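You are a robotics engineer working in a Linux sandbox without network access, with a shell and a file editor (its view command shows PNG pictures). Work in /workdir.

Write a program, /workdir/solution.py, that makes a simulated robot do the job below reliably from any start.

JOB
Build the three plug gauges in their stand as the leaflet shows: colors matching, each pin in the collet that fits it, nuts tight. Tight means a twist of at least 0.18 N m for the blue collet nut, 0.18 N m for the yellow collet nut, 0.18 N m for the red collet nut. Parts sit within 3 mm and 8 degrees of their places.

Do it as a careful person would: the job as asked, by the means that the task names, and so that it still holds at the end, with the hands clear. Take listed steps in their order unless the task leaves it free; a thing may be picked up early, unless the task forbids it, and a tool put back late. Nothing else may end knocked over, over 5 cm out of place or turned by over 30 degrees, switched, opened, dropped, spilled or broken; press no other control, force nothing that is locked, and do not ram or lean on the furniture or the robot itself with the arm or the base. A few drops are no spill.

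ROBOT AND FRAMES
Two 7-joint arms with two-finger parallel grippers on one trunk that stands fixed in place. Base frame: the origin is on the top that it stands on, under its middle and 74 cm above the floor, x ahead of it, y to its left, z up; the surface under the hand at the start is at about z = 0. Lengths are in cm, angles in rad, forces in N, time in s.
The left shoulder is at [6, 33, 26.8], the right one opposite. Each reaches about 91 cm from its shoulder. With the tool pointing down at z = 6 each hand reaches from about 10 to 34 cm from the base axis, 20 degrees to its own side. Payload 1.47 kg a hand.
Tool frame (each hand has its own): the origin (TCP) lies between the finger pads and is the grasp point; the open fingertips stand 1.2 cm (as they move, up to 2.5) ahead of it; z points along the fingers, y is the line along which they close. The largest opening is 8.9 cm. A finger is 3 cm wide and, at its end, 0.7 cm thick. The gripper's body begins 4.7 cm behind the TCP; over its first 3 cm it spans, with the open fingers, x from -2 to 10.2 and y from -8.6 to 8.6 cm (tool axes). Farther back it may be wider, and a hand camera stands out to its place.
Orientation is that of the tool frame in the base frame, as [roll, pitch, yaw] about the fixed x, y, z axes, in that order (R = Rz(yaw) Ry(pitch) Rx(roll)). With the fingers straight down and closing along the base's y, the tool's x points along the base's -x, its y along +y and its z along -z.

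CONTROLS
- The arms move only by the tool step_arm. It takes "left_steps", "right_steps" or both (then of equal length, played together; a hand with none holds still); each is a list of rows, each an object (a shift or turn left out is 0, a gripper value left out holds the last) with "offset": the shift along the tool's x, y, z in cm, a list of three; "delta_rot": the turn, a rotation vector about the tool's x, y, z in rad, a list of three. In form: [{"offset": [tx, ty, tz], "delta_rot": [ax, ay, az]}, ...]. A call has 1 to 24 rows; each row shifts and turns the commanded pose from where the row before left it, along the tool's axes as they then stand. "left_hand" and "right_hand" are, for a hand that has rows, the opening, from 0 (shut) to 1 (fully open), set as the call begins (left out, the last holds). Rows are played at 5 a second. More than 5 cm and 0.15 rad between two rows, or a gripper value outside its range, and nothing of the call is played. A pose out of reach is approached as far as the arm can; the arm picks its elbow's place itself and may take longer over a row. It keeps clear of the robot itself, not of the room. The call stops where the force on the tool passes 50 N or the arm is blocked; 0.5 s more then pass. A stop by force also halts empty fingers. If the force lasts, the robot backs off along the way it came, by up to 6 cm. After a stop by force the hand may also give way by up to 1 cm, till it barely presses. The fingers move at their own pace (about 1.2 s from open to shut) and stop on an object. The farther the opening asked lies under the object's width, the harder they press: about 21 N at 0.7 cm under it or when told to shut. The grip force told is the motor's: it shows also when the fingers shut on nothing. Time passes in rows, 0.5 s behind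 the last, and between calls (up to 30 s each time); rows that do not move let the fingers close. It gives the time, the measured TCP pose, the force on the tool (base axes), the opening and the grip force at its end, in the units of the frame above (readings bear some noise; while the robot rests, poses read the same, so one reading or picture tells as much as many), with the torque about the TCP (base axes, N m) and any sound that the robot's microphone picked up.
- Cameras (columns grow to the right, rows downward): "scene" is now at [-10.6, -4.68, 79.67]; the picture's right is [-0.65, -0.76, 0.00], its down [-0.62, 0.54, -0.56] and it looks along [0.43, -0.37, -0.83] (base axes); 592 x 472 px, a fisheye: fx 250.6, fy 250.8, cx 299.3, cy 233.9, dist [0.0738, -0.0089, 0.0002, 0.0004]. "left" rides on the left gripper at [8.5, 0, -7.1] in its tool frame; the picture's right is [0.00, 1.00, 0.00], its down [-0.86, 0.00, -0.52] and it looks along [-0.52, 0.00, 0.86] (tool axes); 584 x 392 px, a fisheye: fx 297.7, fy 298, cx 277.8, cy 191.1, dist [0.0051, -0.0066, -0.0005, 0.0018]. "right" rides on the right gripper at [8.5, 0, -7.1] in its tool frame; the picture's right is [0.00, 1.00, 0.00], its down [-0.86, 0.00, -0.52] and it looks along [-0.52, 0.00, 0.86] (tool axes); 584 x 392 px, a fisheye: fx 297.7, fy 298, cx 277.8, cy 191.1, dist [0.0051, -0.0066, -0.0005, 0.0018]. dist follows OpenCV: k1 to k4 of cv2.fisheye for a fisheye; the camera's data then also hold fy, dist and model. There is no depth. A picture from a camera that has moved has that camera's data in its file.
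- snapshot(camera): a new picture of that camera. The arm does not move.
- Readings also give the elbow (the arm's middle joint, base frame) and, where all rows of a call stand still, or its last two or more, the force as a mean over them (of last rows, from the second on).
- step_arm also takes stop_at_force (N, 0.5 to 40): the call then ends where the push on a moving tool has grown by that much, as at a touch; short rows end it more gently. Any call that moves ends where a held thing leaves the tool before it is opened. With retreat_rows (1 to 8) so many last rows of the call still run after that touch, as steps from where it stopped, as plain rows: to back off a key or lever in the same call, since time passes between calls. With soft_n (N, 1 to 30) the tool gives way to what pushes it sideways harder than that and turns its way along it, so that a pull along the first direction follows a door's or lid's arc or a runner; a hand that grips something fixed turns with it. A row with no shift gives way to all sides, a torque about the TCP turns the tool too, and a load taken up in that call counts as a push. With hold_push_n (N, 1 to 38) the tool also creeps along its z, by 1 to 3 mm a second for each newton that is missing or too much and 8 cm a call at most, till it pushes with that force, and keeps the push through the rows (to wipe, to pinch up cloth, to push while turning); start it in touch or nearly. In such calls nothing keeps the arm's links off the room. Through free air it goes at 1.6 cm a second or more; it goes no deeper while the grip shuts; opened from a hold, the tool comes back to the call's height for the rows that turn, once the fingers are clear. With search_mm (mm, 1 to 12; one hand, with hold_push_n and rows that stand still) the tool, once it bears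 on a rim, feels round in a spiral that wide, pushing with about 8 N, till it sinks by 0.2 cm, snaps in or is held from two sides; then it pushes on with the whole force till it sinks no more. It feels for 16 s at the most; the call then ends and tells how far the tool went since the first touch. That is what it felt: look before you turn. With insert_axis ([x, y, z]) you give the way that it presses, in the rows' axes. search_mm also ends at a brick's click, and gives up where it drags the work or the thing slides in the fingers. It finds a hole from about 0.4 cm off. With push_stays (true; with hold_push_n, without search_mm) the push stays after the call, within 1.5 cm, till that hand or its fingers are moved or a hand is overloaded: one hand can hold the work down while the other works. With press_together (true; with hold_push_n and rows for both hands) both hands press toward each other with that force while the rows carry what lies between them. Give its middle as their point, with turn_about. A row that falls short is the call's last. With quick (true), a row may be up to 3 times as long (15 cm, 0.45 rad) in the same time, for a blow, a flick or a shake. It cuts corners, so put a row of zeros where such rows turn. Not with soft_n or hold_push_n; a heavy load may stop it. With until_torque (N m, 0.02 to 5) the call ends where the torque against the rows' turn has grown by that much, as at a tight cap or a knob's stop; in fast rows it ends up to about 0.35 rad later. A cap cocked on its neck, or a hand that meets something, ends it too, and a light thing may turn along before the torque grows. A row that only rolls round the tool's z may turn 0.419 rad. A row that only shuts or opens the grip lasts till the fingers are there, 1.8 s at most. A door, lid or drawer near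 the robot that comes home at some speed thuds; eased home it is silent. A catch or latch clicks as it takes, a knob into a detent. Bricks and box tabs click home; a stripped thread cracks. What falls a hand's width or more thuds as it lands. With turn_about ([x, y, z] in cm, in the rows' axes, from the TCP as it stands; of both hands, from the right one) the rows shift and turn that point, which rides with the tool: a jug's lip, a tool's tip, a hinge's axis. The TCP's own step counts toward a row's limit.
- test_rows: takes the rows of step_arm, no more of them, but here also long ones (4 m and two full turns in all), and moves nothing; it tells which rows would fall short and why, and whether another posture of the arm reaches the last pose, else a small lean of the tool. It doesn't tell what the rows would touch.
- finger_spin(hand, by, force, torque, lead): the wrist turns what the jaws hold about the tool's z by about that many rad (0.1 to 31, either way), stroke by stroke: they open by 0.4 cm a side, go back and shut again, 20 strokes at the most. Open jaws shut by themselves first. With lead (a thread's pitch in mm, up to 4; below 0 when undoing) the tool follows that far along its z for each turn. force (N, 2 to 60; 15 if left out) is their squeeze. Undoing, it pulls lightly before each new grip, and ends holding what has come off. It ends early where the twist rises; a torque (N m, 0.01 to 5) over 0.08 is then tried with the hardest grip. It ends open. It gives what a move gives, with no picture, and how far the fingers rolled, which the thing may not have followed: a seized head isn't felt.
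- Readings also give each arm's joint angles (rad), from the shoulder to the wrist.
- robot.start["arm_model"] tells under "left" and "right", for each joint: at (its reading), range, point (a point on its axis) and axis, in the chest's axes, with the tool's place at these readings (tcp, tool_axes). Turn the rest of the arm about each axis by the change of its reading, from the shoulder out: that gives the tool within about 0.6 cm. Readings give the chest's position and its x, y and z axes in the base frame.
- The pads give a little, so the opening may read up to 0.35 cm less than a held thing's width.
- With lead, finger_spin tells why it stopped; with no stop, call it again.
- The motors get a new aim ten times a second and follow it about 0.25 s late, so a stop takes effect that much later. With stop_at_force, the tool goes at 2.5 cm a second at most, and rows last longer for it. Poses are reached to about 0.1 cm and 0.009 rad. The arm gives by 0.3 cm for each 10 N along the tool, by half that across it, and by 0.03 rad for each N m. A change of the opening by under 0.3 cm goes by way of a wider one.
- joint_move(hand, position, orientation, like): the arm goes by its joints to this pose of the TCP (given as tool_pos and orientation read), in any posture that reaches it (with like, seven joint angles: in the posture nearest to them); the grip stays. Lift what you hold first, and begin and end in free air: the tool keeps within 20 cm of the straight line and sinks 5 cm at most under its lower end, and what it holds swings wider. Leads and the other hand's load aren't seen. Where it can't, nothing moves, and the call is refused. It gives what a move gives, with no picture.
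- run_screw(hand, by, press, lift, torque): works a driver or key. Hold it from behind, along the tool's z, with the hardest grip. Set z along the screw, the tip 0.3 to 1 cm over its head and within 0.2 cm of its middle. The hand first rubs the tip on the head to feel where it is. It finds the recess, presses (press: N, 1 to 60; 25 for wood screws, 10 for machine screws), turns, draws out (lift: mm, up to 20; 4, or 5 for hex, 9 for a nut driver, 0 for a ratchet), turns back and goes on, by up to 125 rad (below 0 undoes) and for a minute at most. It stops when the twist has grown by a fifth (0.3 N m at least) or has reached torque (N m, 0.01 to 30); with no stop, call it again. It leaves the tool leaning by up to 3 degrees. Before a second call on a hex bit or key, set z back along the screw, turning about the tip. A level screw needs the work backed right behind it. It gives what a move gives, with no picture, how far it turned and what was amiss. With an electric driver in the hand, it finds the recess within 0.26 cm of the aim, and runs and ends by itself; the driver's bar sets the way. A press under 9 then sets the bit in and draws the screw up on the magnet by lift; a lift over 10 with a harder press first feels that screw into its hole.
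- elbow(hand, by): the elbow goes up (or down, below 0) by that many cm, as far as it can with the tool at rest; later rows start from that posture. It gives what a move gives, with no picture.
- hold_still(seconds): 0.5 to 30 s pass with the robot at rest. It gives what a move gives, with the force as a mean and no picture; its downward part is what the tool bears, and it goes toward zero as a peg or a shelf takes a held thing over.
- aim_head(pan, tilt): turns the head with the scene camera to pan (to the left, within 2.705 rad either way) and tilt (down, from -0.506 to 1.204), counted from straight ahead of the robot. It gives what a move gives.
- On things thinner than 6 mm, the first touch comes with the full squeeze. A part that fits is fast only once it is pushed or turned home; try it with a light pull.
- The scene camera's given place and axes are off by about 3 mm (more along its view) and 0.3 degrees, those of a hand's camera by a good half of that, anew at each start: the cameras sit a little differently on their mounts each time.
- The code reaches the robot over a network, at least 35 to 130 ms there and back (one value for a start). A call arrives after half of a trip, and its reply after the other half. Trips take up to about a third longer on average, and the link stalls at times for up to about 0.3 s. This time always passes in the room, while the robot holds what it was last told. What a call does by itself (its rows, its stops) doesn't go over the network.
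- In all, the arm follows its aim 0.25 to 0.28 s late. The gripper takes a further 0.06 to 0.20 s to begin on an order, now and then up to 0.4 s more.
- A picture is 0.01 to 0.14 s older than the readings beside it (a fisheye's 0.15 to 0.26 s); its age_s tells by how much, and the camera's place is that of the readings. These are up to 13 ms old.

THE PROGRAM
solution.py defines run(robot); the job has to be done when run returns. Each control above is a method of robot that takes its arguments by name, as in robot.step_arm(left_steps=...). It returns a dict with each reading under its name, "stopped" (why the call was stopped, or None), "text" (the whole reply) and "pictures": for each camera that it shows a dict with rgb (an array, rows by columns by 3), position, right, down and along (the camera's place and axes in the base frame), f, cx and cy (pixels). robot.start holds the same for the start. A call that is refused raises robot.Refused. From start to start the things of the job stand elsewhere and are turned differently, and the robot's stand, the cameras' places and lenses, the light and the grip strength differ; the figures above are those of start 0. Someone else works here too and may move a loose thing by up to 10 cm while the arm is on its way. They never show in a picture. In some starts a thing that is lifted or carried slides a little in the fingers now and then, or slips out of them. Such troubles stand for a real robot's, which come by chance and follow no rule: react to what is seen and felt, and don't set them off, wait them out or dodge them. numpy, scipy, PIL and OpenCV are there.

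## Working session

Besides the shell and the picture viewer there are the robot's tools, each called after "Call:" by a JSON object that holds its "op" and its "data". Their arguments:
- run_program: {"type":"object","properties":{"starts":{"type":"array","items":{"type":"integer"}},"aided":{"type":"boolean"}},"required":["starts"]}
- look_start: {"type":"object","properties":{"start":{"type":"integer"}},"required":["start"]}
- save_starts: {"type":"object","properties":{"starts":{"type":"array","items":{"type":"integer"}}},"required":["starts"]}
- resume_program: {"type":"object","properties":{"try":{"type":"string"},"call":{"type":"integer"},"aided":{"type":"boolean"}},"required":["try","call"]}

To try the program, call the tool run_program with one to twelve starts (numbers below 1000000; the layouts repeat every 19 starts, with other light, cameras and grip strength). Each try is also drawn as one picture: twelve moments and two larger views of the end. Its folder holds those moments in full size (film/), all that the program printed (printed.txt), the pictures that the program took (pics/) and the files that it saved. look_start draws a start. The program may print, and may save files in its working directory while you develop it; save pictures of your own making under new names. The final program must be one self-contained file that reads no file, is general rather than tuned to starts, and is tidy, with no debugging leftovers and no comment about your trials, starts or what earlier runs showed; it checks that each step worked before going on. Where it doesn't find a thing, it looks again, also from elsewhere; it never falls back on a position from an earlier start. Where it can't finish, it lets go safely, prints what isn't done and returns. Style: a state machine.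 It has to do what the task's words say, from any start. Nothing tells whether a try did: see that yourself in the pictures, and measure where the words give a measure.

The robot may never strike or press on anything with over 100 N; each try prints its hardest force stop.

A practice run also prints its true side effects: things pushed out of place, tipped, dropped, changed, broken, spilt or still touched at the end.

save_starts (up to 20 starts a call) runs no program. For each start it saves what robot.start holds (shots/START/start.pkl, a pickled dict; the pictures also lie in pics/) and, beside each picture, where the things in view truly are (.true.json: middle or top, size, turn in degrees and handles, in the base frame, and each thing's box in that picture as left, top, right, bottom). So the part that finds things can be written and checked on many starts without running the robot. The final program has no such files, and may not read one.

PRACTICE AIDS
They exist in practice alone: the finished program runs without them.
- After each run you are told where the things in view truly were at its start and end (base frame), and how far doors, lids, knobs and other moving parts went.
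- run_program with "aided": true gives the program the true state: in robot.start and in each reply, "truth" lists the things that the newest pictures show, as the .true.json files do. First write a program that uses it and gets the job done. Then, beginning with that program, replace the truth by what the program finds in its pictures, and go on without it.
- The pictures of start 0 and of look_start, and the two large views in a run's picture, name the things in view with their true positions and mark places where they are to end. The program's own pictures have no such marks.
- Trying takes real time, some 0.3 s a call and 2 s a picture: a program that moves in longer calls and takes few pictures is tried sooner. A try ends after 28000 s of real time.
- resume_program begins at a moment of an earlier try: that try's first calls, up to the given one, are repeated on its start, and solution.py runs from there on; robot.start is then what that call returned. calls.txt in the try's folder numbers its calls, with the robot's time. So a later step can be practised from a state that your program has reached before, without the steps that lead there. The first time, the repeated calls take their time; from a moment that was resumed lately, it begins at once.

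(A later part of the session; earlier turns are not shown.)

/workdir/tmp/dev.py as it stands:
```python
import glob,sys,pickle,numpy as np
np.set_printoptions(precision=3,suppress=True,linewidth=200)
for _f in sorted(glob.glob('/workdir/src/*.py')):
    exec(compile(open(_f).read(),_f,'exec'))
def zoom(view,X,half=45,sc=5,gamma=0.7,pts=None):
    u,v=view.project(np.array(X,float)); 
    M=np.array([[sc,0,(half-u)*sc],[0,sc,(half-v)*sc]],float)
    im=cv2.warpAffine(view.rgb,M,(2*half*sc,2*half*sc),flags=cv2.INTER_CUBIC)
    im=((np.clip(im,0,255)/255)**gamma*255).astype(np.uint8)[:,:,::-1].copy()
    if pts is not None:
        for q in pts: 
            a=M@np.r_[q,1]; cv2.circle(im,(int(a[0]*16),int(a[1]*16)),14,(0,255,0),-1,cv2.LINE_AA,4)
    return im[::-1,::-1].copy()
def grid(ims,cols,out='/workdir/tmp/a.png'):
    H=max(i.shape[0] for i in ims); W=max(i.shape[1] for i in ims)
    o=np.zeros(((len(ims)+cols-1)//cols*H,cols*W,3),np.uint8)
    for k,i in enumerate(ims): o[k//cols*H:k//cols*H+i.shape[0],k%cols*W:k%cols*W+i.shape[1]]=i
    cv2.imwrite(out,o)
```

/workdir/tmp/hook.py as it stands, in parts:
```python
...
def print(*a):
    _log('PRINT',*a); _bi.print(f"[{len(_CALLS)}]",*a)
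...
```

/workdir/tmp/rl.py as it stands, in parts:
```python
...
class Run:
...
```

```bash
cd /workdir; cat > tmp/lg.sh <<'E'
#!/bin/sh
# lg.sh RUN from to
f=$(ls -d /workdir/runs/*$1 | tail -1)/log.txt
awk -v a=$2 -v b=$3 '{n=substr($1,2)+0; if(n>=a&&n<=b) print}' $f | sed -e "s/'position.*'like[^}]*//" -e 's/\([0-9]\.[0-9][0-9][0-9]\)[0-9]*/\1/g' -e 's/; the commanded.*//' -e 's/hand would fall short//' -e 's/the force on the tool changed by as much as was asked/TOUCH/' | cut -c1-${W:-170}
E
chmod +x tmp/lg.sh; tmp/lg.sh start39 0 260 | grep -v "   test " | head -90; tmp/lg.sh start39 55 82 | grep "   test " | head -12
```

```text
[0] SURVEY   t=0.0
[21]    find_block True 
[21]    find_parts doubtful []
[21] CALIBRATE   t=31.0
[37]    fit calibrate [ 0.18  0.31 -0.    0.21 -0.1  -0.16 -0.   -0.    0.  ] sup 0.95 seen 1.00
[41]    joint_move {'hand': 'left', } [30.87, 43.82, 35.87] F [0.1, 0.9, 0.4] o 8.89 0.0  
[57]    fit calibrate [-0.01  0.01  0.   -0.07  0.06 -0.2  -0.   -0.   -0.  ] sup 0.96 seen 0.99
[57]    hemmed ['blue nut', 'red nut'] {'blue': 4.5, 'yellow': -4.5, 'red': 0.0}
[57] APPROACH blue nut right t=85.9
[59]    step_arm {'right_hand': 0.556} [10.35, -0.77, 14.83] F [-0.1, -0.2, 0.4] o 5.01 0.0  
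[59]    plan right [10.41 -0.8   2.89] yaw 3.14 lean -0.25 hold [ 1.21 -0.    2.89] -0.25 cpu 5.2
[61]    true [9.6, -0.7, 1.2] 171.0 tilt 0 
[61]    find_parts doubtful []
[61]    refine 0.790 [ 9.59 -0.72  1.11] yaw -0 tilt 0
[64]    true [9.6, -0.7, 1.2] 171.0 tilt 0 
[64]    find_parts doubtful []
[64]    refine 0.716 [ 9.55 -0.71  1.11] yaw -0 tilt 0
[64] GRASP blue nut right t=117.2
[66]    step_arm {'stop_at_force': 6} [10.89, -0.59, 2.91] F [0.3, -0.7, -1.0] o 5.01 0.1  
[68]    step_arm {'right_hand': 0.0} [10.78, -0.74, 2.91] F [1.2, -0.2, 0.4] o 3.19 27.7  
[70] CARRY blue nut right t=126.5
[72]    true [9.5, -0.6, 4.4] 171.0 tilt 0 heldoff [-0.02 -0.   -0.04]
[72]    fit measure_hold [-0.01 -0.03 -0.03 -0.01] sup 0.71 seen 0.88
[72]    hold [ 1.21 -0.03  2.89] lean -0.241
[72] SET_DOWN blue nut right t=127.5
[76]    step_arm {'stop_at_force': 3} [0.87, -15.48, 2.89] F [1.5, -0.4, -0.6] o 3.19 28.1 stopped in row 12 (right hand): TOUCH
[77]    step_arm {'right_hand': 0.560} [0.87, -15.48, 2.89] F [-0.1, 0.5, -0.7] o 4.94 0.1  
[80] APPROACH red nut right t=150.1
[80] PRINT approach (red nut): no arm can take it
[80] RECOVER red nut right t=150.1
[81] SURVEY red nut right t=156.5
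[84]    joint_move {'hand': 'right', } [30.94, -43.45, 36.05] F [0.5, 0.7, 0.3] o 4.94 0.1  
[85]    aim_head {'pan': 0, 'tilt': 1.2} [30.94, -43.44, 36.15] F [0.4, -0.5, 0.3] o 4.94 0.0  
[86]    hold_still {'seconds': 0.5} [30.95, -43.44, 36.15] F [0.1, -0.1, -1.0] o 4.94 0.1  
[87]    MOVED blue collet nut [9.5, -0.6, 4.4] [1.9, -16.1, 1.2] -40.0 0
[93]    step_arm {'left_hand': 1.0} [30.94, -43.44, 36.15] F [-0.8, -0.4, -1.0] o 4.94 0.2  
[99]    step_arm {'right_hand': 1.0} [27.72, -10.95, 35.98] F [0.5, 0.2, -0.9] o 8.8 0.1  
[103]    find_block True 
[103]    find_parts doubtful ['blue nut', 'red nut']
[103] EXAMINE red nut right t=185.4
[105]    step_arm {'right_hand': 0.674} [22.29, -30.05, 16.81] F [0.3, -0.3, -0.3] o 5.93 0.1  
[107]    true [17.3, -30.1, 1.2] -91.0 tilt 0 
[109]    step_arm {'right_hand': 0.674} [17.14, -25.25, 16.91] F [-0.8, -0.2, 0.3] o 5.93 0.0  
[111]    true [17.3, -30.1, 1.2] -91.0 tilt 0 
[111]    find_parts doubtful ['blue nut', 'red nut']
[111]    identify True [ 17.26 -30.1    1.11] yaw 2 tilt 0
[111] APPROACH red nut right t=198.9
[111] PRINT approach (red nut): no arm can take it
[111] RECOVER red nut right t=198.9
[112] SURVEY red nut right t=206.3
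[115]    joint_move {'hand': 'right', } [31.17, -43.57, 35.38] F [0.2, 0.2, -0.3] o 5.93 0.0  
[116]    aim_head {'pan': 0, 'tilt': 1.2} [31.14, -43.57, 35.41] F [-0.7, 0.1, 1.0] o 5.93 0.1  
[117]    hold_still {'seconds': 0.5} [31.15, -43.57, 35.41] F [0.0, 0.6, 0.1] o 5.93 0.0  
[124]    step_arm {'left_hand': 1.0} [31.12, -43.6, 35.41] F [0.1, 0.2, -0.2] o 5.93 0.2  
[130]    step_arm {'right_hand': 1.0} [27.62, -10.75, 36.1] F [0.1, 0.1, -0.5] o 8.85 0.0  
[134]    find_block True 
[134]    find_parts doubtful ['blue nut', 'red nut']
[136]    step_arm {'left_hand': 1.0} [30.98, -43.26, 36.14] F [-0.2, 0.2, 0.6] o 8.85 0.1  
[142]    step_arm {'right_hand': 1.0} [43.74, -15.49, 35.5] F [0.0, 0.0, -0.1] o 8.85 0.1  
[146]    find_block True 
[146]    find_parts doubtful ['blue nut', 'red nut']
[148]    step_arm {'left_hand': 1.0} [31.39, -43.28, 36.21] F [-0.1, -0.2, -0.1] o 8.85 0.1  
[154]    step_arm {'right_hand': 1.0} [13.91, -7.99, 36.15] F [-0.5, 0.9, -0.2] o 8.85 0.1  
[158]    find_block True 
[158]    find_parts doubtful ['blue nut', 'red nut']
[160]    step_arm {'left_hand': 1.0} [31.04, -43.67, 36.09] F [-0.1, -0.5, 0.4] o 8.85 0.0  
[166]    step_arm {'right_hand': 1.0} [15.82, -58.06, 35.83] F [-0.6, 0.2, 0.3] o 8.85 0.2  
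[170]    find_block True 
[170]    find_parts doubtful ['blue nut', 'red nut']
[170] EXAMINE red nut right t=285.8
[172]    step_arm {'right_hand': 0.674} [22.54, -30.32, 17.07] F [-0.7, 1.0, 0.9] o 5.93 0.1  
[174]    true [17.3, -30.1, 1.2] -91.0 tilt 0 
[176]    step_arm {'right_hand': 0.674} [17.17, -25.17, 16.79] F [0.6, -0.3, -0.4] o 5.93 0.1  
[178]    true [17.3, -30.1, 1.2] -91.0 tilt 0 
[178]    find_parts doubtful ['blue nut', 'red nut']
[178]    identify True [ 17.26 -30.11   1.11] yaw 2 tilt 0
[178] APPROACH red nut right t=300.4
[178] PRINT approach (red nut): no arm can take it
[178] RECOVER red nut right t=300.4
[179] SURVEY red nut right t=306.4
[182]    joint_move {'hand': 'right', } [30.86, -43.49, 36.32] F [0.1, 0.2, 0.4] o 5.93 0.0  
[183]    aim_head {'pan': 0, 'tilt': 1.2} [30.83, -43.49, 36.34] F [0.1, 0.0, 0.4] o 5.93 0.2  
[184]    hold_still {'seconds': 0.5} [30.83, -43.49, 36.34] F [-0.1, 0.0, 0.2] o 5.93 0.0  
[191]    step_arm {'left_hand': 1.0} [30.83, -43.49, 36.34] F [-0.3, 0.7, 0.6] o 5.93 0.0  
[197]    step_arm {'right_hand': 1.0} [27.46, -10.57, 35.76] F [-0.6, 0.1, 0.4] o 8.83 0.1  
[201]    find_block True 
[201]    find_parts doubtful ['blue nut', 'red nut']
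[203]    step_arm {'left_hand': 1.0} [30.98, -43.62, 36.08] F [0.9, 0.1, -1.0] o 8.83 0.1  
[209]    step_arm {'right_hand': 1.0} [43.71, -14.92, 36.09] F [-0.4, -0.3, -0.6] o 8.83 0.0  
[213]    find_block True 
```

```bash
cd /workdir; tmp/lg.sh start39 730 1216 | grep -v "   test \|find_parts\|aim_head\|hold_still\|joint_move\|_hand': 1.0\|find_block" | cut -c1-150 | awk '{n=substr($1,2)+0; if((n>=750&&n<=812)||(n>=885&&n<=1216)) print}' | head -190
```

```text
[752]    MOVED blue collet nut [16.5, 8.0, 10.0] [16.5, 8.0, 9.5] 162.0 0
[752]    true [16.5, 8.0, 9.5] 162.0 tilt 0 
[752]    best in_gauge [ 0.01  0.01 -0.47] sup 0.86
[752]    in_gauge 8.379 [16.49  8.05  9.96] yaw -135 tilt 0
[752] APPROACH yellow nut right t=1080.5
[755]    step_arm {'right_hand': 0.556} [29.19, -8.76, 14.68] F [1.0, 0.0, 0.2] o 4.9 0.0  
[755]    plan right [29.2  -8.52  2.84] yaw -0.79 lean 0.00 hold [ 0.   -0.    2.84] 0.00 cpu 0.8
[757]    true [29.2, -8.3, 1.2] 29.0 tilt 0 
[757]    refine 0.936 [29.24 -8.37  1.11] yaw -0 tilt 0
[760]    true [29.2, -8.3, 1.2] 29.0 tilt 0 
[760]    refine 0.898 [29.21 -8.39  1.11] yaw -0 tilt 0
[760] GRASP yellow nut right t=1090.2
[763]    step_arm {'stop_at_force': 6} [29.14, -8.38, 3.04] F [-0.7, 0.3, 0.9] o 4.9 0.1  
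[766]    step_arm {'right_hand': 0.0} [29.21, -8.4, 2.82] F [0.4, 0.3, 0.8] o 0.0 19.6  
[767] PRINT grasp (yellow nut): the fingers shut on 0.00 cm
[767] RECOVER yellow nut right t=1099.7
[768] SURVEY yellow nut right t=1101.9
[774]    MOVED yellow collet nut [29.2, -8.3, 1.2] [27.3, -5.9, 1.2] 28.0 0
[886]    MOVED yellow collet nut [16.5, 0.0, 10.0] [16.5, 0.0, 9.5] -75.0 0
[886]    true [16.5, 0.0, 9.5] -75.0 tilt 0 
[886]    best in_gauge [ 0.01  0.   -0.44] sup 0.74
[886]    in_gauge 8.414 [16.53  0.03  9.96] yaw -75 tilt 0
[886] EXAMINE red nut left t=1363.6
[891]    step_arm {'right_hand': 0.674} [22.17, -30.24, 16.97] F [-0.1, -0.4, 0.7] o 5.98 0.0  
[893]    true [17.3, -30.1, 1.2] -91.0 tilt 0 
[893]    identify True [ 17.77 -30.12   1.71] yaw -1 tilt 79
[893] APPROACH red nut right t=1375.8
[896]    step_arm {'right_hand': 0.556} [18.8, -30.1, 15.07] F [0.0, 1.1, -0.3] o 4.87 0.1  
[896]    plan right [ 18.73 -30.15   3.05] yaw 3.12 lean -0.50 hold [0.   1.12 2.32] 0.87 cpu 2.7
[898]    true [17.3, -30.1, 1.2] -91.0 tilt 0 
[898]    refine 0.651 [ 17.86 -30.08   1.71] yaw 2 tilt 79
[901]    true [17.3, -30.1, 1.2] -91.0 tilt 0 
[901]    refine 0.471 [ 18.09 -30.08   1.71] yaw 0 tilt 79
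[901] GRASP red nut right t=1385.1
[903]    step_arm {'stop_at_force': 6} [19.09, -30.0, 2.82] F [0.8, 0.0, -0.3] o 4.87 0.0  
[907]    step_arm {'right_hand': 0.0} [19.09, -30.07, 3.05] F [-0.2, 0.0, 1.3] o 3.19 28.0  
[909] CARRY red nut right t=1396.6
[911]    true [17.3, -30.3, 4.4] -92.0 tilt 0 heldoff [-0.44  0.01  0.86]
[911]    fit measure_hold [ 0.08 -0.    0.01  0.  ] sup 0.19 seen 0.98
[911]    best measure_hold [-0.05 -0.01  0.31 -0.01] sup 0.26
[911] PRINT carry (red nut): it does not sit in the fingers as it should
[911] RECOVER red nut right t=1397.8
[912] CARRY red nut right t=1399.5
[914]    true [17.3, -30.2, 7.8] -92.0 tilt 0 heldoff [-0.49 -0.01  0.84]
[914]    fit measure_hold [0.1  0.   0.02 0.  ] sup 0.19 seen 0.98
[914]    best measure_hold [-0.04 -0.02  0.86  0.03] sup 0.30
[914] PRINT carry (red nut): it does not sit in the fingers as it should
[914] RECOVER red nut right t=1400.5
[915] CARRY red nut right t=1402.2
[917]    true [17.3, -30.3, 11.0] -92.0 tilt 0 heldoff [-0.43 -0.04  0.87]
[917]    fit measure_hold [0.1  0.   0.02 0.  ] sup 0.18 seen 1.00
[917]    best measure_hold [-0.11 -0.01  1.09  0.03] sup 0.30
[917]    hold [-0.01  1.82  3.2 ] lean 0.839
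[920] INSERT red nut right t=1410.8
[922]    true [16.9, -8.2, 16.3] 44.0 tilt 77 heldoff [-0.38  0.05 -0.18]
[922]    fit measure_hold [-0.07 -0.02 -0.1  -0.  ] sup 0.47 seen 0.96
[922]    best measure_hold [-0.67 -0.01  0.39 -0.  ] sup 0.46
[922]    hold [-0.03  1.71  3.18] lean 0.841
[922]    fit aim [-0.02 -0.01] sup 0.91 seen 0.24
[928]    step_arm {'stop_at_force': 4} [17.43, -9.41, 16.82] F [1.3, 0.5, 1.6] o 3.16 28.0 stopped in row 3 (right hand): TOUCH
[929]    step_arm {'hold_push_n': 6, 'search_mm': 3} [17.48, -9.13, 16.73] F [0.1, -2.5, 7.3] o 3.16 27.4  
[930]    step_arm {'stop_at_force': 4} [17.45, -9.18, 16.8] F [0.5, -1.0, 2.9] o 3.16 27.9 stopped in row 2 (right hand): TOUCH
[931]    step_arm {'hold_push_n': 6, 'search_mm': 5} [16.99, -9.01, 16.84] F [3.6, -2.9, 6.9] o 3.16 28.1  
[932]    step_arm {'stop_at_force': 4} [16.93, -8.99, 16.92] F [1.8, -2.4, 3.3] o 3.16 27.8 stopped in row 2 (right hand): TOUCH
[933]    step_arm {'hold_push_n': 7} [16.89, -8.98, 16.93] F [2.4, -1.2, 5.2] o 3.16 27.5  
[933] PRINT insert (red nut): it stays 4.9 cm too high
[933] RECOVER red nut right t=1456.3
[934] SET_DOWN red nut right t=1457.7
[938]    step_arm {'stop_at_force': 3} [3.56, 16.11, 3.39] F [0.4, 0.0, 0.7] o 3.16 27.8 stopped in row 12 (right hand): TOUCH
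[939]    step_arm {'right_hand': 0.557} [3.55, 16.11, 3.39] F [0.4, 0.2, 0.2] o 4.92 0.0  
[942] EXAMINE red nut right t=1471.4
[1012]    step_arm {'left_hand': 0.674} [-2.33, 13.63, 23.84] F [0.0, 0.5, 0.2] o 5.98 0.1  
[1013]    step_arm {'left_hand': 0.674} [-2.23, 13.82, 17.2] F [-1.1, -0.6, -0.3] o 5.98 0.0  
[1015]    MOVED red collet nut [16.9, -8.2, 16.3] [2.3, 16.2, 1.7] 95.0 114
[1015]    true [2.3, 16.2, 1.7] 95.0 tilt 114 
[1017]    step_arm {'left_hand': 0.674} [4.29, 11.19, 17.09] F [1.0, -0.2, -0.7] o 5.98 0.2  
[1019]    true [2.3, 16.2, 1.7] 95.0 tilt 114 
[1021]    step_arm {'left_hand': 0.674} [6.41, 18.64, 16.8] F [0.0, 0.9, -0.2] o 5.98 0.1  
[1023]    true [2.3, 16.2, 1.7] 95.0 tilt 114 
[1023]    identify True [ 2.25 16.14  1.73] yaw -1 tilt 112
[1023] APPROACH red nut left t=1510.6
[1056]    step_arm {'left_hand': 0.556} [4.88, 9.57, 26.01] F [0.7, -0.2, 0.9] o 4.96 0.2  
[1057]    step_arm {'left_hand': 0.556} [2.41, 15.88, 15.06] F [-0.4, -0.5, 0.4] o 4.96 0.0  
[1057]    plan left [ 2.13 16.14  3.06] yaw 3.12 lean 0.25 hold [-0.01  1.18  0.5 ] 2.21 cpu 5.4
[1059]    true [2.3, 16.2, 1.7] 95.0 tilt 114 
[1059]    refine 0.809 [ 2.23 16.19  1.73] yaw -1 tilt 112
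[1062]    true [2.3, 16.2, 1.7] 95.0 tilt 114 
[1062]    refine 0.808 [ 2.27 16.19  1.73] yaw -2 tilt 112
[1062] GRASP red nut left t=1543.1
[1064]    step_arm {'stop_at_force': 6} [2.05, 16.21, 3.23] F [-0.6, -0.1, -0.1] o 4.96 0.0  
[1066]    step_arm {'left_hand': 0.0} [2.16, 16.19, 2.91] F [-0.6, 0.0, -0.1] o 3.06 28.3  
[1068] CARRY red nut left t=1552.4
[1070]    true [2.3, 16.2, 5.2] 95.0 tilt 114 heldoff [-0.02 -0.03  0.03]
[1070]    fit measure_hold [-0.02 -0.03  0.04 -0.  ] sup 0.90 seen 0.63
[1070]    hold [-0.04  1.09  0.56] lean 2.208
[1070] SET_DOWN red nut left t=1553.4
[1078]    step_arm {'stop_at_force': 3} [-1.44, 15.94, 2.91] F [-1.3, 0.4, 0.7] o 3.06 28.1 stopped in row 12 (left hand): TOUCH
[1079]    step_arm {'left_hand': 0.546} [-1.44, 15.94, 2.91] F [0.3, -0.1, -0.7] o 4.89 0.2  
[1082] EXAMINE red nut left t=1573.7
[1084]    step_arm {'left_hand': 0.674} [-6.91, 16.05, 17.07] F [-0.2, -0.3, 0.2] o 5.97 0.2  
[1086]    MOVED red collet nut [2.3, 16.2, 5.2] [-2.0, 15.9, 1.6] -90.0 90
[1086]    true [-2.0, 15.9, 1.6] -90.0 tilt 90 
[1088]    step_arm {'left_hand': 0.674} [2.38, 13.71, 20.82] F [0.9, 0.2, 0.4] o 5.97 0.1  
[1089]    step_arm {'left_hand': 0.674} [2.27, 13.51, 17.13] F [0.7, 0.0, 1.0] o 5.97 0.0  
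[1091]    true [-2.0, 15.9, 1.6] -90.0 tilt 90 
[1091]    identify True [-1.94 15.92  1.58] yaw 178 tilt 90
[1091] APPROACH red nut left t=1585.7
[1094]    step_arm {'left_hand': 0.556} [-3.42, 15.82, 14.78] F [-0.3, 0.3, -0.1] o 4.96 0.0  
[1094]    plan left [-3.46 15.96  2.87] yaw 3.11 lean 0.25 hold [0.   1.3  2.63] -1.32 cpu 3.5
[1096]    true [-2.0, 15.9, 1.6] -90.0 tilt 90 
[1096]    refine 1.0 [-1.92 15.95  1.58] yaw -180 tilt 90
[1099]    true [-2.0, 15.9, 1.6] -90.0 tilt 90 
[1099]    refine 0.758 [-1.9  15.95  1.58] yaw -180 tilt 90
[1099] GRASP red nut left t=1596.9
[1102]    step_arm {'stop_at_force': 6} [-3.48, 15.86, 2.77] F [0.2, -0.4, 0.8] o 4.96 0.0  
[1104]    step_arm {'left_hand': 0.0} [-3.39, 15.9, 2.91] F [-0.2, 0.1, 0.2] o 3.07 28.1  
[1106] CARRY red nut left t=1607.3
[1108]    true [-2.1, 16.0, 4.8] -90.0 tilt 90 heldoff [-0.08  0.    0.05]
[1108]    fit measure_hold [-0.   -0.02 -0.01 -0.01] sup 0.77 seen 0.89
[1108]    hold [0.02 1.32 2.61] lean -1.309
[1111] INSERT red nut left t=1616.4
[1113]    true [16.4, -7.9, 16.3] -149.0 tilt 1 heldoff [-0.05  0.01  0.  ]
[1113]    fit measure_hold [-0.04 -0.01  0.04 -0.  ] sup 0.72 seen 0.94
[1113]    hold [0.04 1.36 2.6 ] lean -1.305
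[1113]    fit aim [-0.06  0.08] sup 0.58 seen 0.25
[1117]    step_arm {'stop_at_force': 4} [17.42, -8.93, 11.45] F [0.2, -0.5, 0.5] o 3.07 27.9 stopped in row 23 (left hand): TOUCH
[1118]    step_arm {'hold_push_n': 7} [17.45, -8.94, 11.44] F [1.3, 0.2, 8.2] o 3.07 28.2  
[1119]    step_arm {'left_hand': 0.547} [17.43, -8.93, 11.45] F [0.7, 0.4, 0.2] o 4.94 0.0  
[1122] CONFIRM red nut left t=1634.2
[1124]    MOVED red collet nut [16.4, -7.9, 16.3] [16.5, -8.0, 10.0] -149.0 0
[1124]    true [16.5, -8.0, 10.0] -149.0 tilt 0 
[1124]    best in_gauge [-0.    0.    1.23] sup 0.29
[1124]    in_gauge None [16.43 -7.91  9.96] yaw -135 tilt 0
[1124] PRINT confirm (red nut): it is not seen in its place
[1124] RECOVER red nut left t=1635.2
[1125] SURVEY red nut left t=1636.3
[1184] EXAMINE red nut left t=1722.5
[1186]    step_arm {'right_hand': 0.674} [11.54, -8.12, 20.28] F [0.3, -0.6, -0.3] o 6.0 0.1  
[1188]    true [16.5, -8.0, 10.0] -149.0 tilt 0 
[1190]    step_arm {'right_hand': 0.674} [20.92, -7.79, 19.83] F [0.6, 1.6, 0.6] o 6.0 0.1  
[1191]    step_arm {'right_hand': 0.674} [21.37, -7.79, 19.85] F [-0.9, 0.0, -0.5] o 6.0 0.1  
[1193]    true [16.5, -8.0, 10.0] -149.0 tilt 0 
[1195]    step_arm {'right_hand': 0.674} [16.52, -2.82, 19.97] F [-0.4, -0.1, -0.3] o 6.0 0.1  
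[1197]    true [16.5, -8.0, 10.0] -149.0 tilt 0 
[1197]    best in_gauge [0.02 0.02 0.  ] sup 0.81
[1197]    in_gauge 8.851 [16.43 -7.91  9.96] yaw -135 tilt 0
[1197] TIGHTEN red nut right t=1743.0
[1199]    step_arm {'right_hand': 0.556} [16.39, -8.11, 16.59] F [0.1, 0.2, 0.0] o 4.86 0.0  
[1201]    step_arm {'stop_at_force': 6} [16.47, -7.92, 11.63] F [-1.3, -0.7, -0.3] o 4.86 0.1  
[1206]    finger_spin {'hand': 'right', 'by': -1.5, 'force': 30, 'lead': -1.5} [16.78, -7.75, 11.61] F [0.6, -0.6, -0.1] o 4.81 0.0  {'fingers rolled'
[1207]    finger_spin {'hand': 'right', 'by': 12.566, 'force': 15, 'torque': 0.26, 'lead': 1.5} [16.5, -8.01, 11.35] F [0.1, -0.3, 0.2] o 4.7 0.0  {'f
[1208]    finger_spin {'hand': 'right', 'by': 12.566, 'force': 15, 'torque': 0.26, 'lead': 1.5} [16.43, -8.04, 11.22] F [-0.7, -0.2, -1.2] o 4.7 0.0 t
[1209]    step_arm {'right_hand': 0.556} [16.44, -8.03, 13.8] F [-0.7, -0.2, 0.1] o 4.92 0.1  
[1212]    MOVED red collet nut [16.5, -8.0, 10.0] [16.5, -8.0, 9.5] -172.0 0
[1212]    true [16.5, -8.0, 9.5] -172.0 tilt 0 
[1212]    best in_gauge [-0.    0.01 -0.43] sup 0.93
[1212]    in_gauge 8.419 [16.49 -8.    9.96] yaw -0 tilt 0
[1212] FINISH  right t=1856.9
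[1216] PRINT All three gauges are built and their nuts are tight.
[1216] PRINT t 1864.4 cpu 167
```

```bash
cd /workdir; F='   test \|find_parts\|aim_head\|hold_still\|joint_move\|_hand.: 1.0\|find_block'; tmp/lg.sh 017_start54 57 150 | grep -v "$F" | cut -c1-150 | head -48; echo ....; tmp/lg.sh 017_start54 440 540 | grep -v "$F" | cut -c1-150 | head -40
```

```text
[57]    fit calibrate [-0.    0.01 -0.   -0.    0.11  0.01 -0.    0.   -0.  ] sup 0.96 seen 0.99
[57]    hemmed [] {'blue': 4.5, 'yellow': -4.5, 'red': 0.0}
[57] APPROACH blue handle right t=88.2
[64]    step_arm {'left_hand': 0.469} [5.39, -8.17, 18.06] F [0.3, 0.5, 0.7] o 4.22 0.0  
[64]    plan left [ 5.2  -8.16  6.2 ] yaw 2.09 lean 0.00 hold [-0.   0.   6.2] 0.00 cpu 0.4
[66]    true [5.3, -8.2, 4.1] 37.0 tilt 0 
[66]    refine 0.947 [ 5.31 -8.15  4.1 ] yaw 7 tilt 0
[69]    true [5.3, -8.2, 4.1] 37.0 tilt 0 
[69]    refine 0.851 [ 5.29 -8.16  4.1 ] yaw 7 tilt 0
[69] GRASP blue handle left t=107.5
[71]    step_arm {'stop_at_force': 6} [5.33, -8.16, 6.19] F [-0.3, 0.2, 0.1] o 4.22 0.0  
[72]    step_arm {'left_hand': 0.0} [5.32, -8.17, 6.2] F [-0.1, 0.1, 0.2] o 2.4 28.2  
[74] CARRY blue handle left t=116.3
[76]    true [5.3, -8.3, 7.4] 37.0 tilt 1 heldoff [ 0.03  0.04 -0.01]
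[76]    fit measure_hold [-0.03  0.01 -0.01  0.  ] sup 0.73 seen 0.77
[76]    hold [ 0.03 -0.04  6.19] lean -0.004
[78]    step_arm {} [23.11, -15.45, 11.44] F [0.7, -0.2, 0.7] o 0.0 21.7 stopped in row 13 (left hand): the held thing left the tool
[78] PRINT carry (blue handle): the left arm did not get there (stopped in row 13 (left hand): the held thing left the tool
[78] RECOVER blue handle left t=121.2
[79] SURVEY blue handle left t=123.3
[85]    MOVED blue gauge handle [5.3, -8.3, 7.4] [16.0, -12.5, 4.1] 67.0 0
[101] EXAMINE blue handle left t=149.7
[103]    step_arm {'right_hand': 0.674} [10.97, -12.37, 16.95] F [0.4, -0.8, -0.3] o 5.97 0.1  
[105]    true [16.0, -12.5, 4.1] 67.0 tilt 0 
[107]    step_arm {'right_hand': 0.674} [20.28, -12.4, 16.92] F [-1.2, -0.2, 1.0] o 5.97 0.1  
[108]    step_arm {'right_hand': 0.674} [20.76, -12.38, 16.91] F [0.0, 0.2, 0.4] o 5.97 0.0  
[110]    true [16.0, -12.5, 4.1] 67.0 tilt 0 
[112]    step_arm {'right_hand': 0.674} [15.85, -7.42, 17.02] F [0.6, -0.5, 0.4] o 5.97 0.1  
[114]    true [16.0, -12.5, 4.1] 67.0 tilt 0 
[114]    identify True [ 15.94 -12.54   4.1 ] yaw -24 tilt 0
[114] APPROACH blue handle right t=168.6
[117]    step_arm {'right_hand': 0.469} [15.97, -12.55, 18.19] F [-0.8, 0.6, -0.6] o 4.19 0.0  
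[117]    plan right [ 15.94 -12.54   6.2 ] yaw 2.73 lean 0.00 hold [ 0.  -0.   6.2] 0.00 cpu 0.1
[119]    true [16.0, -12.5, 4.1] 67.0 tilt 0 
[119]    refine 0.974 [ 15.96 -12.55   4.1 ] yaw -22 tilt 0
[122]    true [16.0, -12.5, 4.1] 67.0 tilt 0 
[122]    refine 0.933 [ 15.99 -12.53   4.1 ] yaw -22 tilt 0
[122] GRASP blue handle right t=178.3
[124]    step_arm {'stop_at_force': 6} [16.04, -12.54, 6.31] F [-1.1, 0.2, -0.6] o 4.19 0.0  
[125]    step_arm {'right_hand': 0.0} [16.03, -12.56, 6.29] F [0.0, -0.3, 0.7] o 2.37 27.8  
[127] CARRY blue handle right t=188.2
[129]    true [15.9, -12.5, 7.3] 68.0 tilt 1 heldoff [-0.04  0.04  0.03]
[129]    fit measure_hold [-0.09  0.01  0.01  0.01] sup 0.68 seen 0.76
[129]    best measure_hold [-0.15  0.    0.22 -0.01] sup 0.52
[129]    hold [0.13 0.01 6.3 ] lean -0.011
[131] INSERT blue handle right t=191.6
[133]    true [26.5, -17.0, 9.4] 90.0 tilt 1 heldoff [0.03 0.02 0.04]
[133]    fit measure_hold [0.01 0.01 0.02 0.01] sup 0.69 seen 0.76
....
[440]    true [26.8, -43.1, 4.3] -121.0 tilt 0 heldoff [-0.06  0.01  0.  ]
[440]    fit measure_hold [-0.1   0.02  0.03 -0.02] sup 0.61 seen 0.97
[440]    best measure_hold [-0.1   0.02  0.04 -0.04] sup 0.63
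[440]    hold [-0.    0.02  2.92] lean 0.024
[442] INSERT blue nut right t=567.1
[444]    true [26.6, -16.9, 16.3] 7.0 tilt 1 heldoff [ 0.04  0.04 -0.09]
[444]    fit measure_hold [-0.03  0.    0.02 -0.01] sup 0.68 seen 0.87
[444]    best measure_hold [-0.03  0.    0.02 -0.01] sup 0.68
[444]    hold [0.   0.02 2.94] lean 0.034
[444]    fit aim [0.04 0.01] sup 0.85 seen 0.58
[449]    step_arm {'stop_at_force': 4} [26.55, -17.05, 11.74] F [0.2, 0.0, -0.5] o 3.14 27.8 stopped in row 23 (right hand): TOUCH
[450]    step_arm {'hold_push_n': 7} [26.59, -17.05, 11.73] F [-2.4, 0.6, 6.7] o 3.14 27.5  
[451]    step_arm {'right_hand': 0.555} [26.58, -17.04, 11.74] F [0.3, -0.3, -0.9] o 4.97 0.0  
[454] CONFIRM blue nut right t=583.8
[456]    MOVED blue collet nut [26.6, -16.9, 16.3] [26.5, -17.0, 10.0] 7.0 0
[456]    true [26.5, -17.0, 10.0] 7.0 tilt 0 
[456]    best in_gauge [-0.   -0.01 -0.03] sup 0.62
[456]    in_gauge 8.816 [ 26.52 -16.98   9.96] yaw 135 tilt 0
[456] TIGHTEN blue nut right t=584.8
[458]    step_arm {'right_hand': 0.556} [26.44, -17.0, 16.63] F [-0.9, 0.8, 0.0] o 4.97 0.1  
[460]    step_arm {'stop_at_force': 6} [26.59, -16.98, 11.58] F [-0.6, 0.0, -0.7] o 4.97 0.0  
[462]    finger_spin {'hand': 'right', 'by': 12.566, 'force': 15, 'torque': 0.26, 'lead': 1.5} [26.45, -16.98, 11.4] F [-0.1, 0.5, -1.0] o 4.74 0.2  {
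[463]    finger_spin {'hand': 'right', 'by': 12.566, 'force': 15, 'torque': 0.26, 'lead': 1.5} [26.44, -17.05, 11.25] F [-0.6, -0.2, 0.1] o 4.74 0.0 t
[464]    step_arm {'right_hand': 0.556} [26.48, -17.07, 13.76] F [-1.3, -0.1, 0.8] o 4.93 0.0  
[467]    MOVED blue collet nut [26.5, -17.0, 10.0] [26.5, -17.0, 9.5] -14.0 0
[467]    true [26.5, -17.0, 9.5] -14.0 tilt 0 
[467]    best in_gauge [-0.   -0.05  0.17] sup 0.33
[467]    in_gauge None [ 26.52 -16.98   9.96] yaw 135 tilt 0
[467] PRINT tighten (blue nut): it is not seen in its place
[467] RECOVER blue nut right t=677.2
[468] SURVEY blue nut right t=678.6
[526] EXAMINE blue nut right t=758.1
[528]    step_arm {'right_hand': 0.674} [31.44, -17.1, 19.92] F [0.4, 0.6, 0.5] o 5.95 0.0  
[530]    true [26.5, -17.0, 9.5] -14.0 tilt 0 
[532]    step_arm {'right_hand': 0.674} [22.31, -14.42, 19.88] F [0.6, 0.2, 0.4] o 5.95 0.0  
[534]    true [26.5, -17.0, 9.5] -14.0 tilt 0 
[536]    step_arm {'right_hand': 0.674} [25.54, -20.32, 19.87] F [-0.5, 0.5, -0.9] o 5.95 0.1  
[537]    step_arm {'right_hand': 0.674} [26.56, -22.03, 19.92] F [0.2, 0.5, 0.0] o 5.95 0.0  
[539]    true [26.5, -17.0, 9.5] -14.0 tilt 0 
[539]    best in_gauge [ 0.02 -0.   -0.5 ] sup 0.76
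```

```bash
cd /workdir; F='   test \|find_parts\|aim_head\|hold_still\|joint_move\|_hand.: 1.0\|find_block'; tmp/lg.sh 017_start49 488 640 | grep -v "$F" | cut -c1-150 | head -75; echo ....; tmp/lg.sh 017_start52 492 512 | cut -c1-170 | head -40
```

```text
[488]    MOVED yellow collet nut [26.5, 5.0, 10.0] [26.5, 5.0, 9.5] -80.0 0
[488]    true [26.5, 5.0, 9.5] -80.0 tilt 0 
[488]    best in_gauge [ 0.02  0.03 -0.51] sup 0.83
[488]    in_gauge 8.340 [26.48  5.03  9.96] yaw 45 tilt 0
[488] APPROACH red nut right t=862.1
[491]    step_arm {'right_hand': 0.556} [36.19, 11.22, 15.09] F [0.3, -0.1, 0.6] o 4.97 0.0  
[491]    plan right [36.12 11.32  2.84] yaw 3.14 lean 0.00 hold [0.   0.   2.84] 0.00 cpu 1.0
[493]    true [36.1, 11.1, 1.2] -72.0 tilt 0 
[493]    refine 0.942 [36.12 11.15  1.11] yaw -0 tilt 0
[496]    true [36.1, 11.1, 1.2] -72.0 tilt 0 
[496]    refine 0.858 [36.12 11.18  1.11] yaw -0 tilt 0
[496] GRASP red nut right t=869.0
[498]    step_arm {'stop_at_force': 6} [36.1, 11.19, 2.81] F [0.2, 0.0, 0.0] o 4.97 0.1  
[499]    step_arm {'right_hand': 0.0} [36.11, 11.19, 2.82] F [0.0, 0.3, 0.4] o 3.13 27.9  
[501] CARRY red nut right t=876.9
[502]    step_arm {} [36.1, 11.16, 6.1] F [-0.7, -0.2, -0.1] o 0.0 23.2 stopped in row 1 (right hand): the held thing left the tool
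[503]    true [36.4, 11.6, 1.2] -74.0 tilt 0 heldoff [ 0.32 -0.44  3.22]
[503] PRINT carry (red nut): it has slipped in the fingers
[503] RECOVER red nut right t=877.7
[504] SURVEY red nut right t=880.2
[526] EXAMINE red nut right t=909.8
[528]    step_arm {'left_hand': 0.674} [41.21, 11.67, 16.77] F [-0.5, 1.2, -0.3] o 5.96 0.1  
[530]    true [36.4, 11.6, 1.2] -74.0 tilt 0 
[532]    step_arm {'left_hand': 0.674} [32.37, 9.31, 17.12] F [0.7, 0.0, 0.1] o 5.96 0.0  
[534]    true [36.4, 11.6, 1.2] -74.0 tilt 0 
[536]    step_arm {'left_hand': 0.674} [35.7, 14.9, 17.08] F [-0.1, 0.2, 0.0] o 5.96 0.0  
[537]    step_arm {'left_hand': 0.674} [36.57, 16.66, 17.13] F [0.5, -0.2, 0.1] o 5.96 0.0  
[539]    true [36.4, 11.6, 1.2] -74.0 tilt 0 
[539]    identify True [36.45 11.63  1.11] yaw 2 tilt 0
[539] APPROACH red nut left t=932.7
[542]    step_arm {'left_hand': 0.556} [36.55, 11.74, 14.82] F [-0.3, -0.1, -0.3] o 4.95 0.0  
[542]    plan left [36.45 11.63  2.84] yaw -3.11 lean 0.00 hold [0.   0.   2.84] 0.00 cpu 1.1
[544]    true [36.4, 11.6, 1.2] -74.0 tilt 0 
[544]    refine 0.920 [36.44 11.65  1.11] yaw 2 tilt 0
[547]    true [36.4, 11.6, 1.2] -74.0 tilt 0 
[547]    refine 0.847 [36.44 11.63  1.11] yaw 2 tilt 0
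[547] GRASP red nut left t=943.4
[549]    step_arm {'stop_at_force': 6} [36.31, 11.65, 2.87] F [0.0, -1.0, 0.3] o 4.95 0.1  
[552]    step_arm {'left_hand': 0.0} [36.39, 11.64, 2.78] F [0.1, -0.1, 0.0] o 3.08 28.1  
[554] CARRY red nut left t=953.3
[555]    step_arm {} [36.46, 11.6, 6.09] F [-0.4, 0.3, 0.2] o 0.0 21.1 stopped in row 2 (left hand): the held thing left the tool
[556]    true [36.5, 10.4, 1.2] -73.0 tilt 0 heldoff [-0.02  1.18  3.25]
[556] PRINT carry (red nut): it has slipped in the fingers
[556] RECOVER red nut left t=954.5
[557] SURVEY red nut left t=956.8
[614] EXAMINE red nut left t=1039.4
[616]    step_arm {'left_hand': 0.674} [41.64, 10.3, 17.03] F [-0.1, 0.1, 0.3] o 5.94 0.1  
[618]    true [36.5, 10.4, 1.2] -73.0 tilt 0 
[620]    step_arm {'left_hand': 0.674} [32.14, 7.84, 16.92] F [0.0, 0.2, 0.4] o 5.94 0.1  
[622]    true [36.5, 10.4, 1.2] -73.0 tilt 0 
[624]    step_arm {'left_hand': 0.674} [35.73, 13.62, 17.02] F [-0.5, -0.7, -0.4] o 5.94 0.1  
[625]    step_arm {'left_hand': 0.674} [36.78, 15.28, 17.03] F [0.3, 0.5, -0.2] o 5.94 0.0  
[627]    true [36.5, 10.4, 1.2] -73.0 tilt 0 
[627]    identify True [36.51 10.37  1.11] yaw 3 tilt 0
[627] APPROACH red nut left t=1063.3
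[630]    step_arm {'left_hand': 0.556} [36.47, 10.44, 14.8] F [-0.5, 0.0, 0.4] o 4.98 0.1  
[630]    plan left [36.51 10.37  2.84] yaw -3.09 lean 0.00 hold [0.   0.   2.84] 0.00 cpu 1.0
[632]    true [36.5, 10.4, 1.2] -73.0 tilt 0 
[632]    refine 0.92 [36.52 10.36  1.11] yaw 3 tilt 0
[635]    true [36.5, 10.4, 1.2] -73.0 tilt 0 
[635]    refine 0.872 [36.49 10.33  1.11] yaw 3 tilt 0
[635] GRASP red nut left t=1073.7
[637]    step_arm {'stop_at_force': 6} [36.52, 10.42, 2.79] F [-0.4, -0.4, 0.0] o 4.98 0.1  
[639]    step_arm {'left_hand': 0.0} [36.49, 10.31, 2.87] F [0.8, 0.4, -0.1] o 3.1 27.9  
....
[492]    test left : row 10, 11 (row 10: the arm would meet the other arm; short by 2.0 cm and 0.035 rad; another posture o
[493]    test left : row 10, 11 (row 10: the arm would meet the other arm; short by 1.1 cm and 0.017 rad; another posture o
[494]    test left : row 9, 10, 11 (row 9: the arm would meet the other arm; short by 2.8 cm and 0.052 rad; another posture
[495]    test left : row 10, 11 (row 10: the arm would meet the robot's body; short by 12.8 cm and 0.0 rad; another posture
[498]    step_arm {'right_hand': 0.555} [15.07, -24.26, 14.68] F [0.5, -0.1, 0.0] o 4.92 0.0  
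[498]    plan right [ 15.18 -24.13   2.89] yaw -2.62 lean -0.25 hold [0.34 0.19 2.89] -0.25 cpu 7.6
[500]    true [14.9, -24.1, 1.2] 163.0 tilt 0 
[500]    find_parts doubtful []
[500]    refine 0.838 [ 14.96 -24.1    1.11] yaw -0 tilt 0
[503]    true [14.9, -24.1, 1.2] 163.0 tilt 0 
[503]    find_parts doubtful []
[503]    refine 0.814 [ 14.96 -24.08   1.11] yaw -0 tilt 0
[503] GRASP red nut right t=830.5
[509]    step_arm {'stop_at_force': 6} [15.34, -23.88, 6.75] F [0.3, -0.1, -0.2] o 4.91 0.1  
[510] PRINT grasp (red nut): the right arm did not get there (out of reach)
[510] RECOVER red nut right t=836.1
[511] SURVEY red nut right t=838.3
```

```bash
cd /workdir; python3 - <<'E'
exec(open('tmp/rl.py').read().split("if __name__")[0])
R=Run('017_start52')
for i in range(504,511):
    c,k,r=R.calls[i-1]; print(i,c,len(k.get('right_steps',[])),r['right_tool_pos'],r['right_orientation'],r['right_joint angles'],[l for l in r['text'].split('\n') if 'short' in l or 'stop' in l])
ims=[]
for run,i in (('017_start39',893),('017_start39',1124),('017_start54',456),('017_start54',467)):
    R=Run(run); im=cv2.imread(R.files[i]); ims.append(im)
grid(ims,2)
E
```

```text
504 step_arm 4 [15.32, -23.89, 6.74] [3.14, 0.25, 0.518] [0.422, -0.911, 0.424, 3.161, 0.4, 1.14, -0.091] ["right hand out of reach, approached as far as the arm can: row 1 (row 1: the arm would meet the robot's body; short by 0.3 cm and 0.0 rad)"]
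505 step_arm 4 [15.34, -23.88, 6.75] [3.14, 0.248, 0.519] [0.422, -0.911, 0.424, 3.161, 0.4, 1.14, -0.091] ["right hand out of reach, approached as far as the arm can: row 1 (row 1: the arm would meet the robot's body; short by 0.4 cm and 0.0 rad)"]
506 step_arm 4 [15.33, -23.88, 6.75] [3.14, 0.248, 0.519] [0.422, -0.911, 0.424, 3.161, 0.4, 1.14, -0.091] ["right hand out of reach, approached as far as the arm can: row 1 (row 1: the arm would meet the robot's body; short by 0.5 cm and 0.0 rad)"]
507 step_arm 4 [15.33, -23.88, 6.75] [3.14, 0.248, 0.519] [0.422, -0.911, 0.424, 3.161, 0.4, 1.14, -0.091] ["right hand out of reach, approached as far as the arm can: row 1 (row 1: the arm would meet the robot's body; short by 0.4 cm and 0.0 rad)"]
508 step_arm 4 [15.33, -23.88, 6.75] [3.14, 0.248, 0.519] [0.422, -0.911, 0.424, 3.161, 0.4, 1.14, -0.091] ["right hand out of reach, approached as far as the arm can: row 1 (row 1: the arm would meet the robot's body; short by 0.4 cm and 0.0 rad)"]
509 step_arm 8 [15.34, -23.88, 6.75] [3.14, 0.248, 0.519] [0.422, -0.911, 0.424, 3.161, 0.4, 1.14, -0.091] ["right hand out of reach, approached as far as the arm can: row 1 (row 1: the arm would meet the robot's body; short by 0.5 cm and 0.0 rad)"]
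510 step_arm 8 [15.33, -23.88, 6.75] [3.14, 0.248, 0.519] [0.422, -0.911, 0.424, 3.161, 0.4, 1.14, -0.091] ["right hand out of reach, approached as far as the arm can: row 1 (row 1: the arm would meet the robot's body; short by 0.6 cm and 0.0 rad)"]
```

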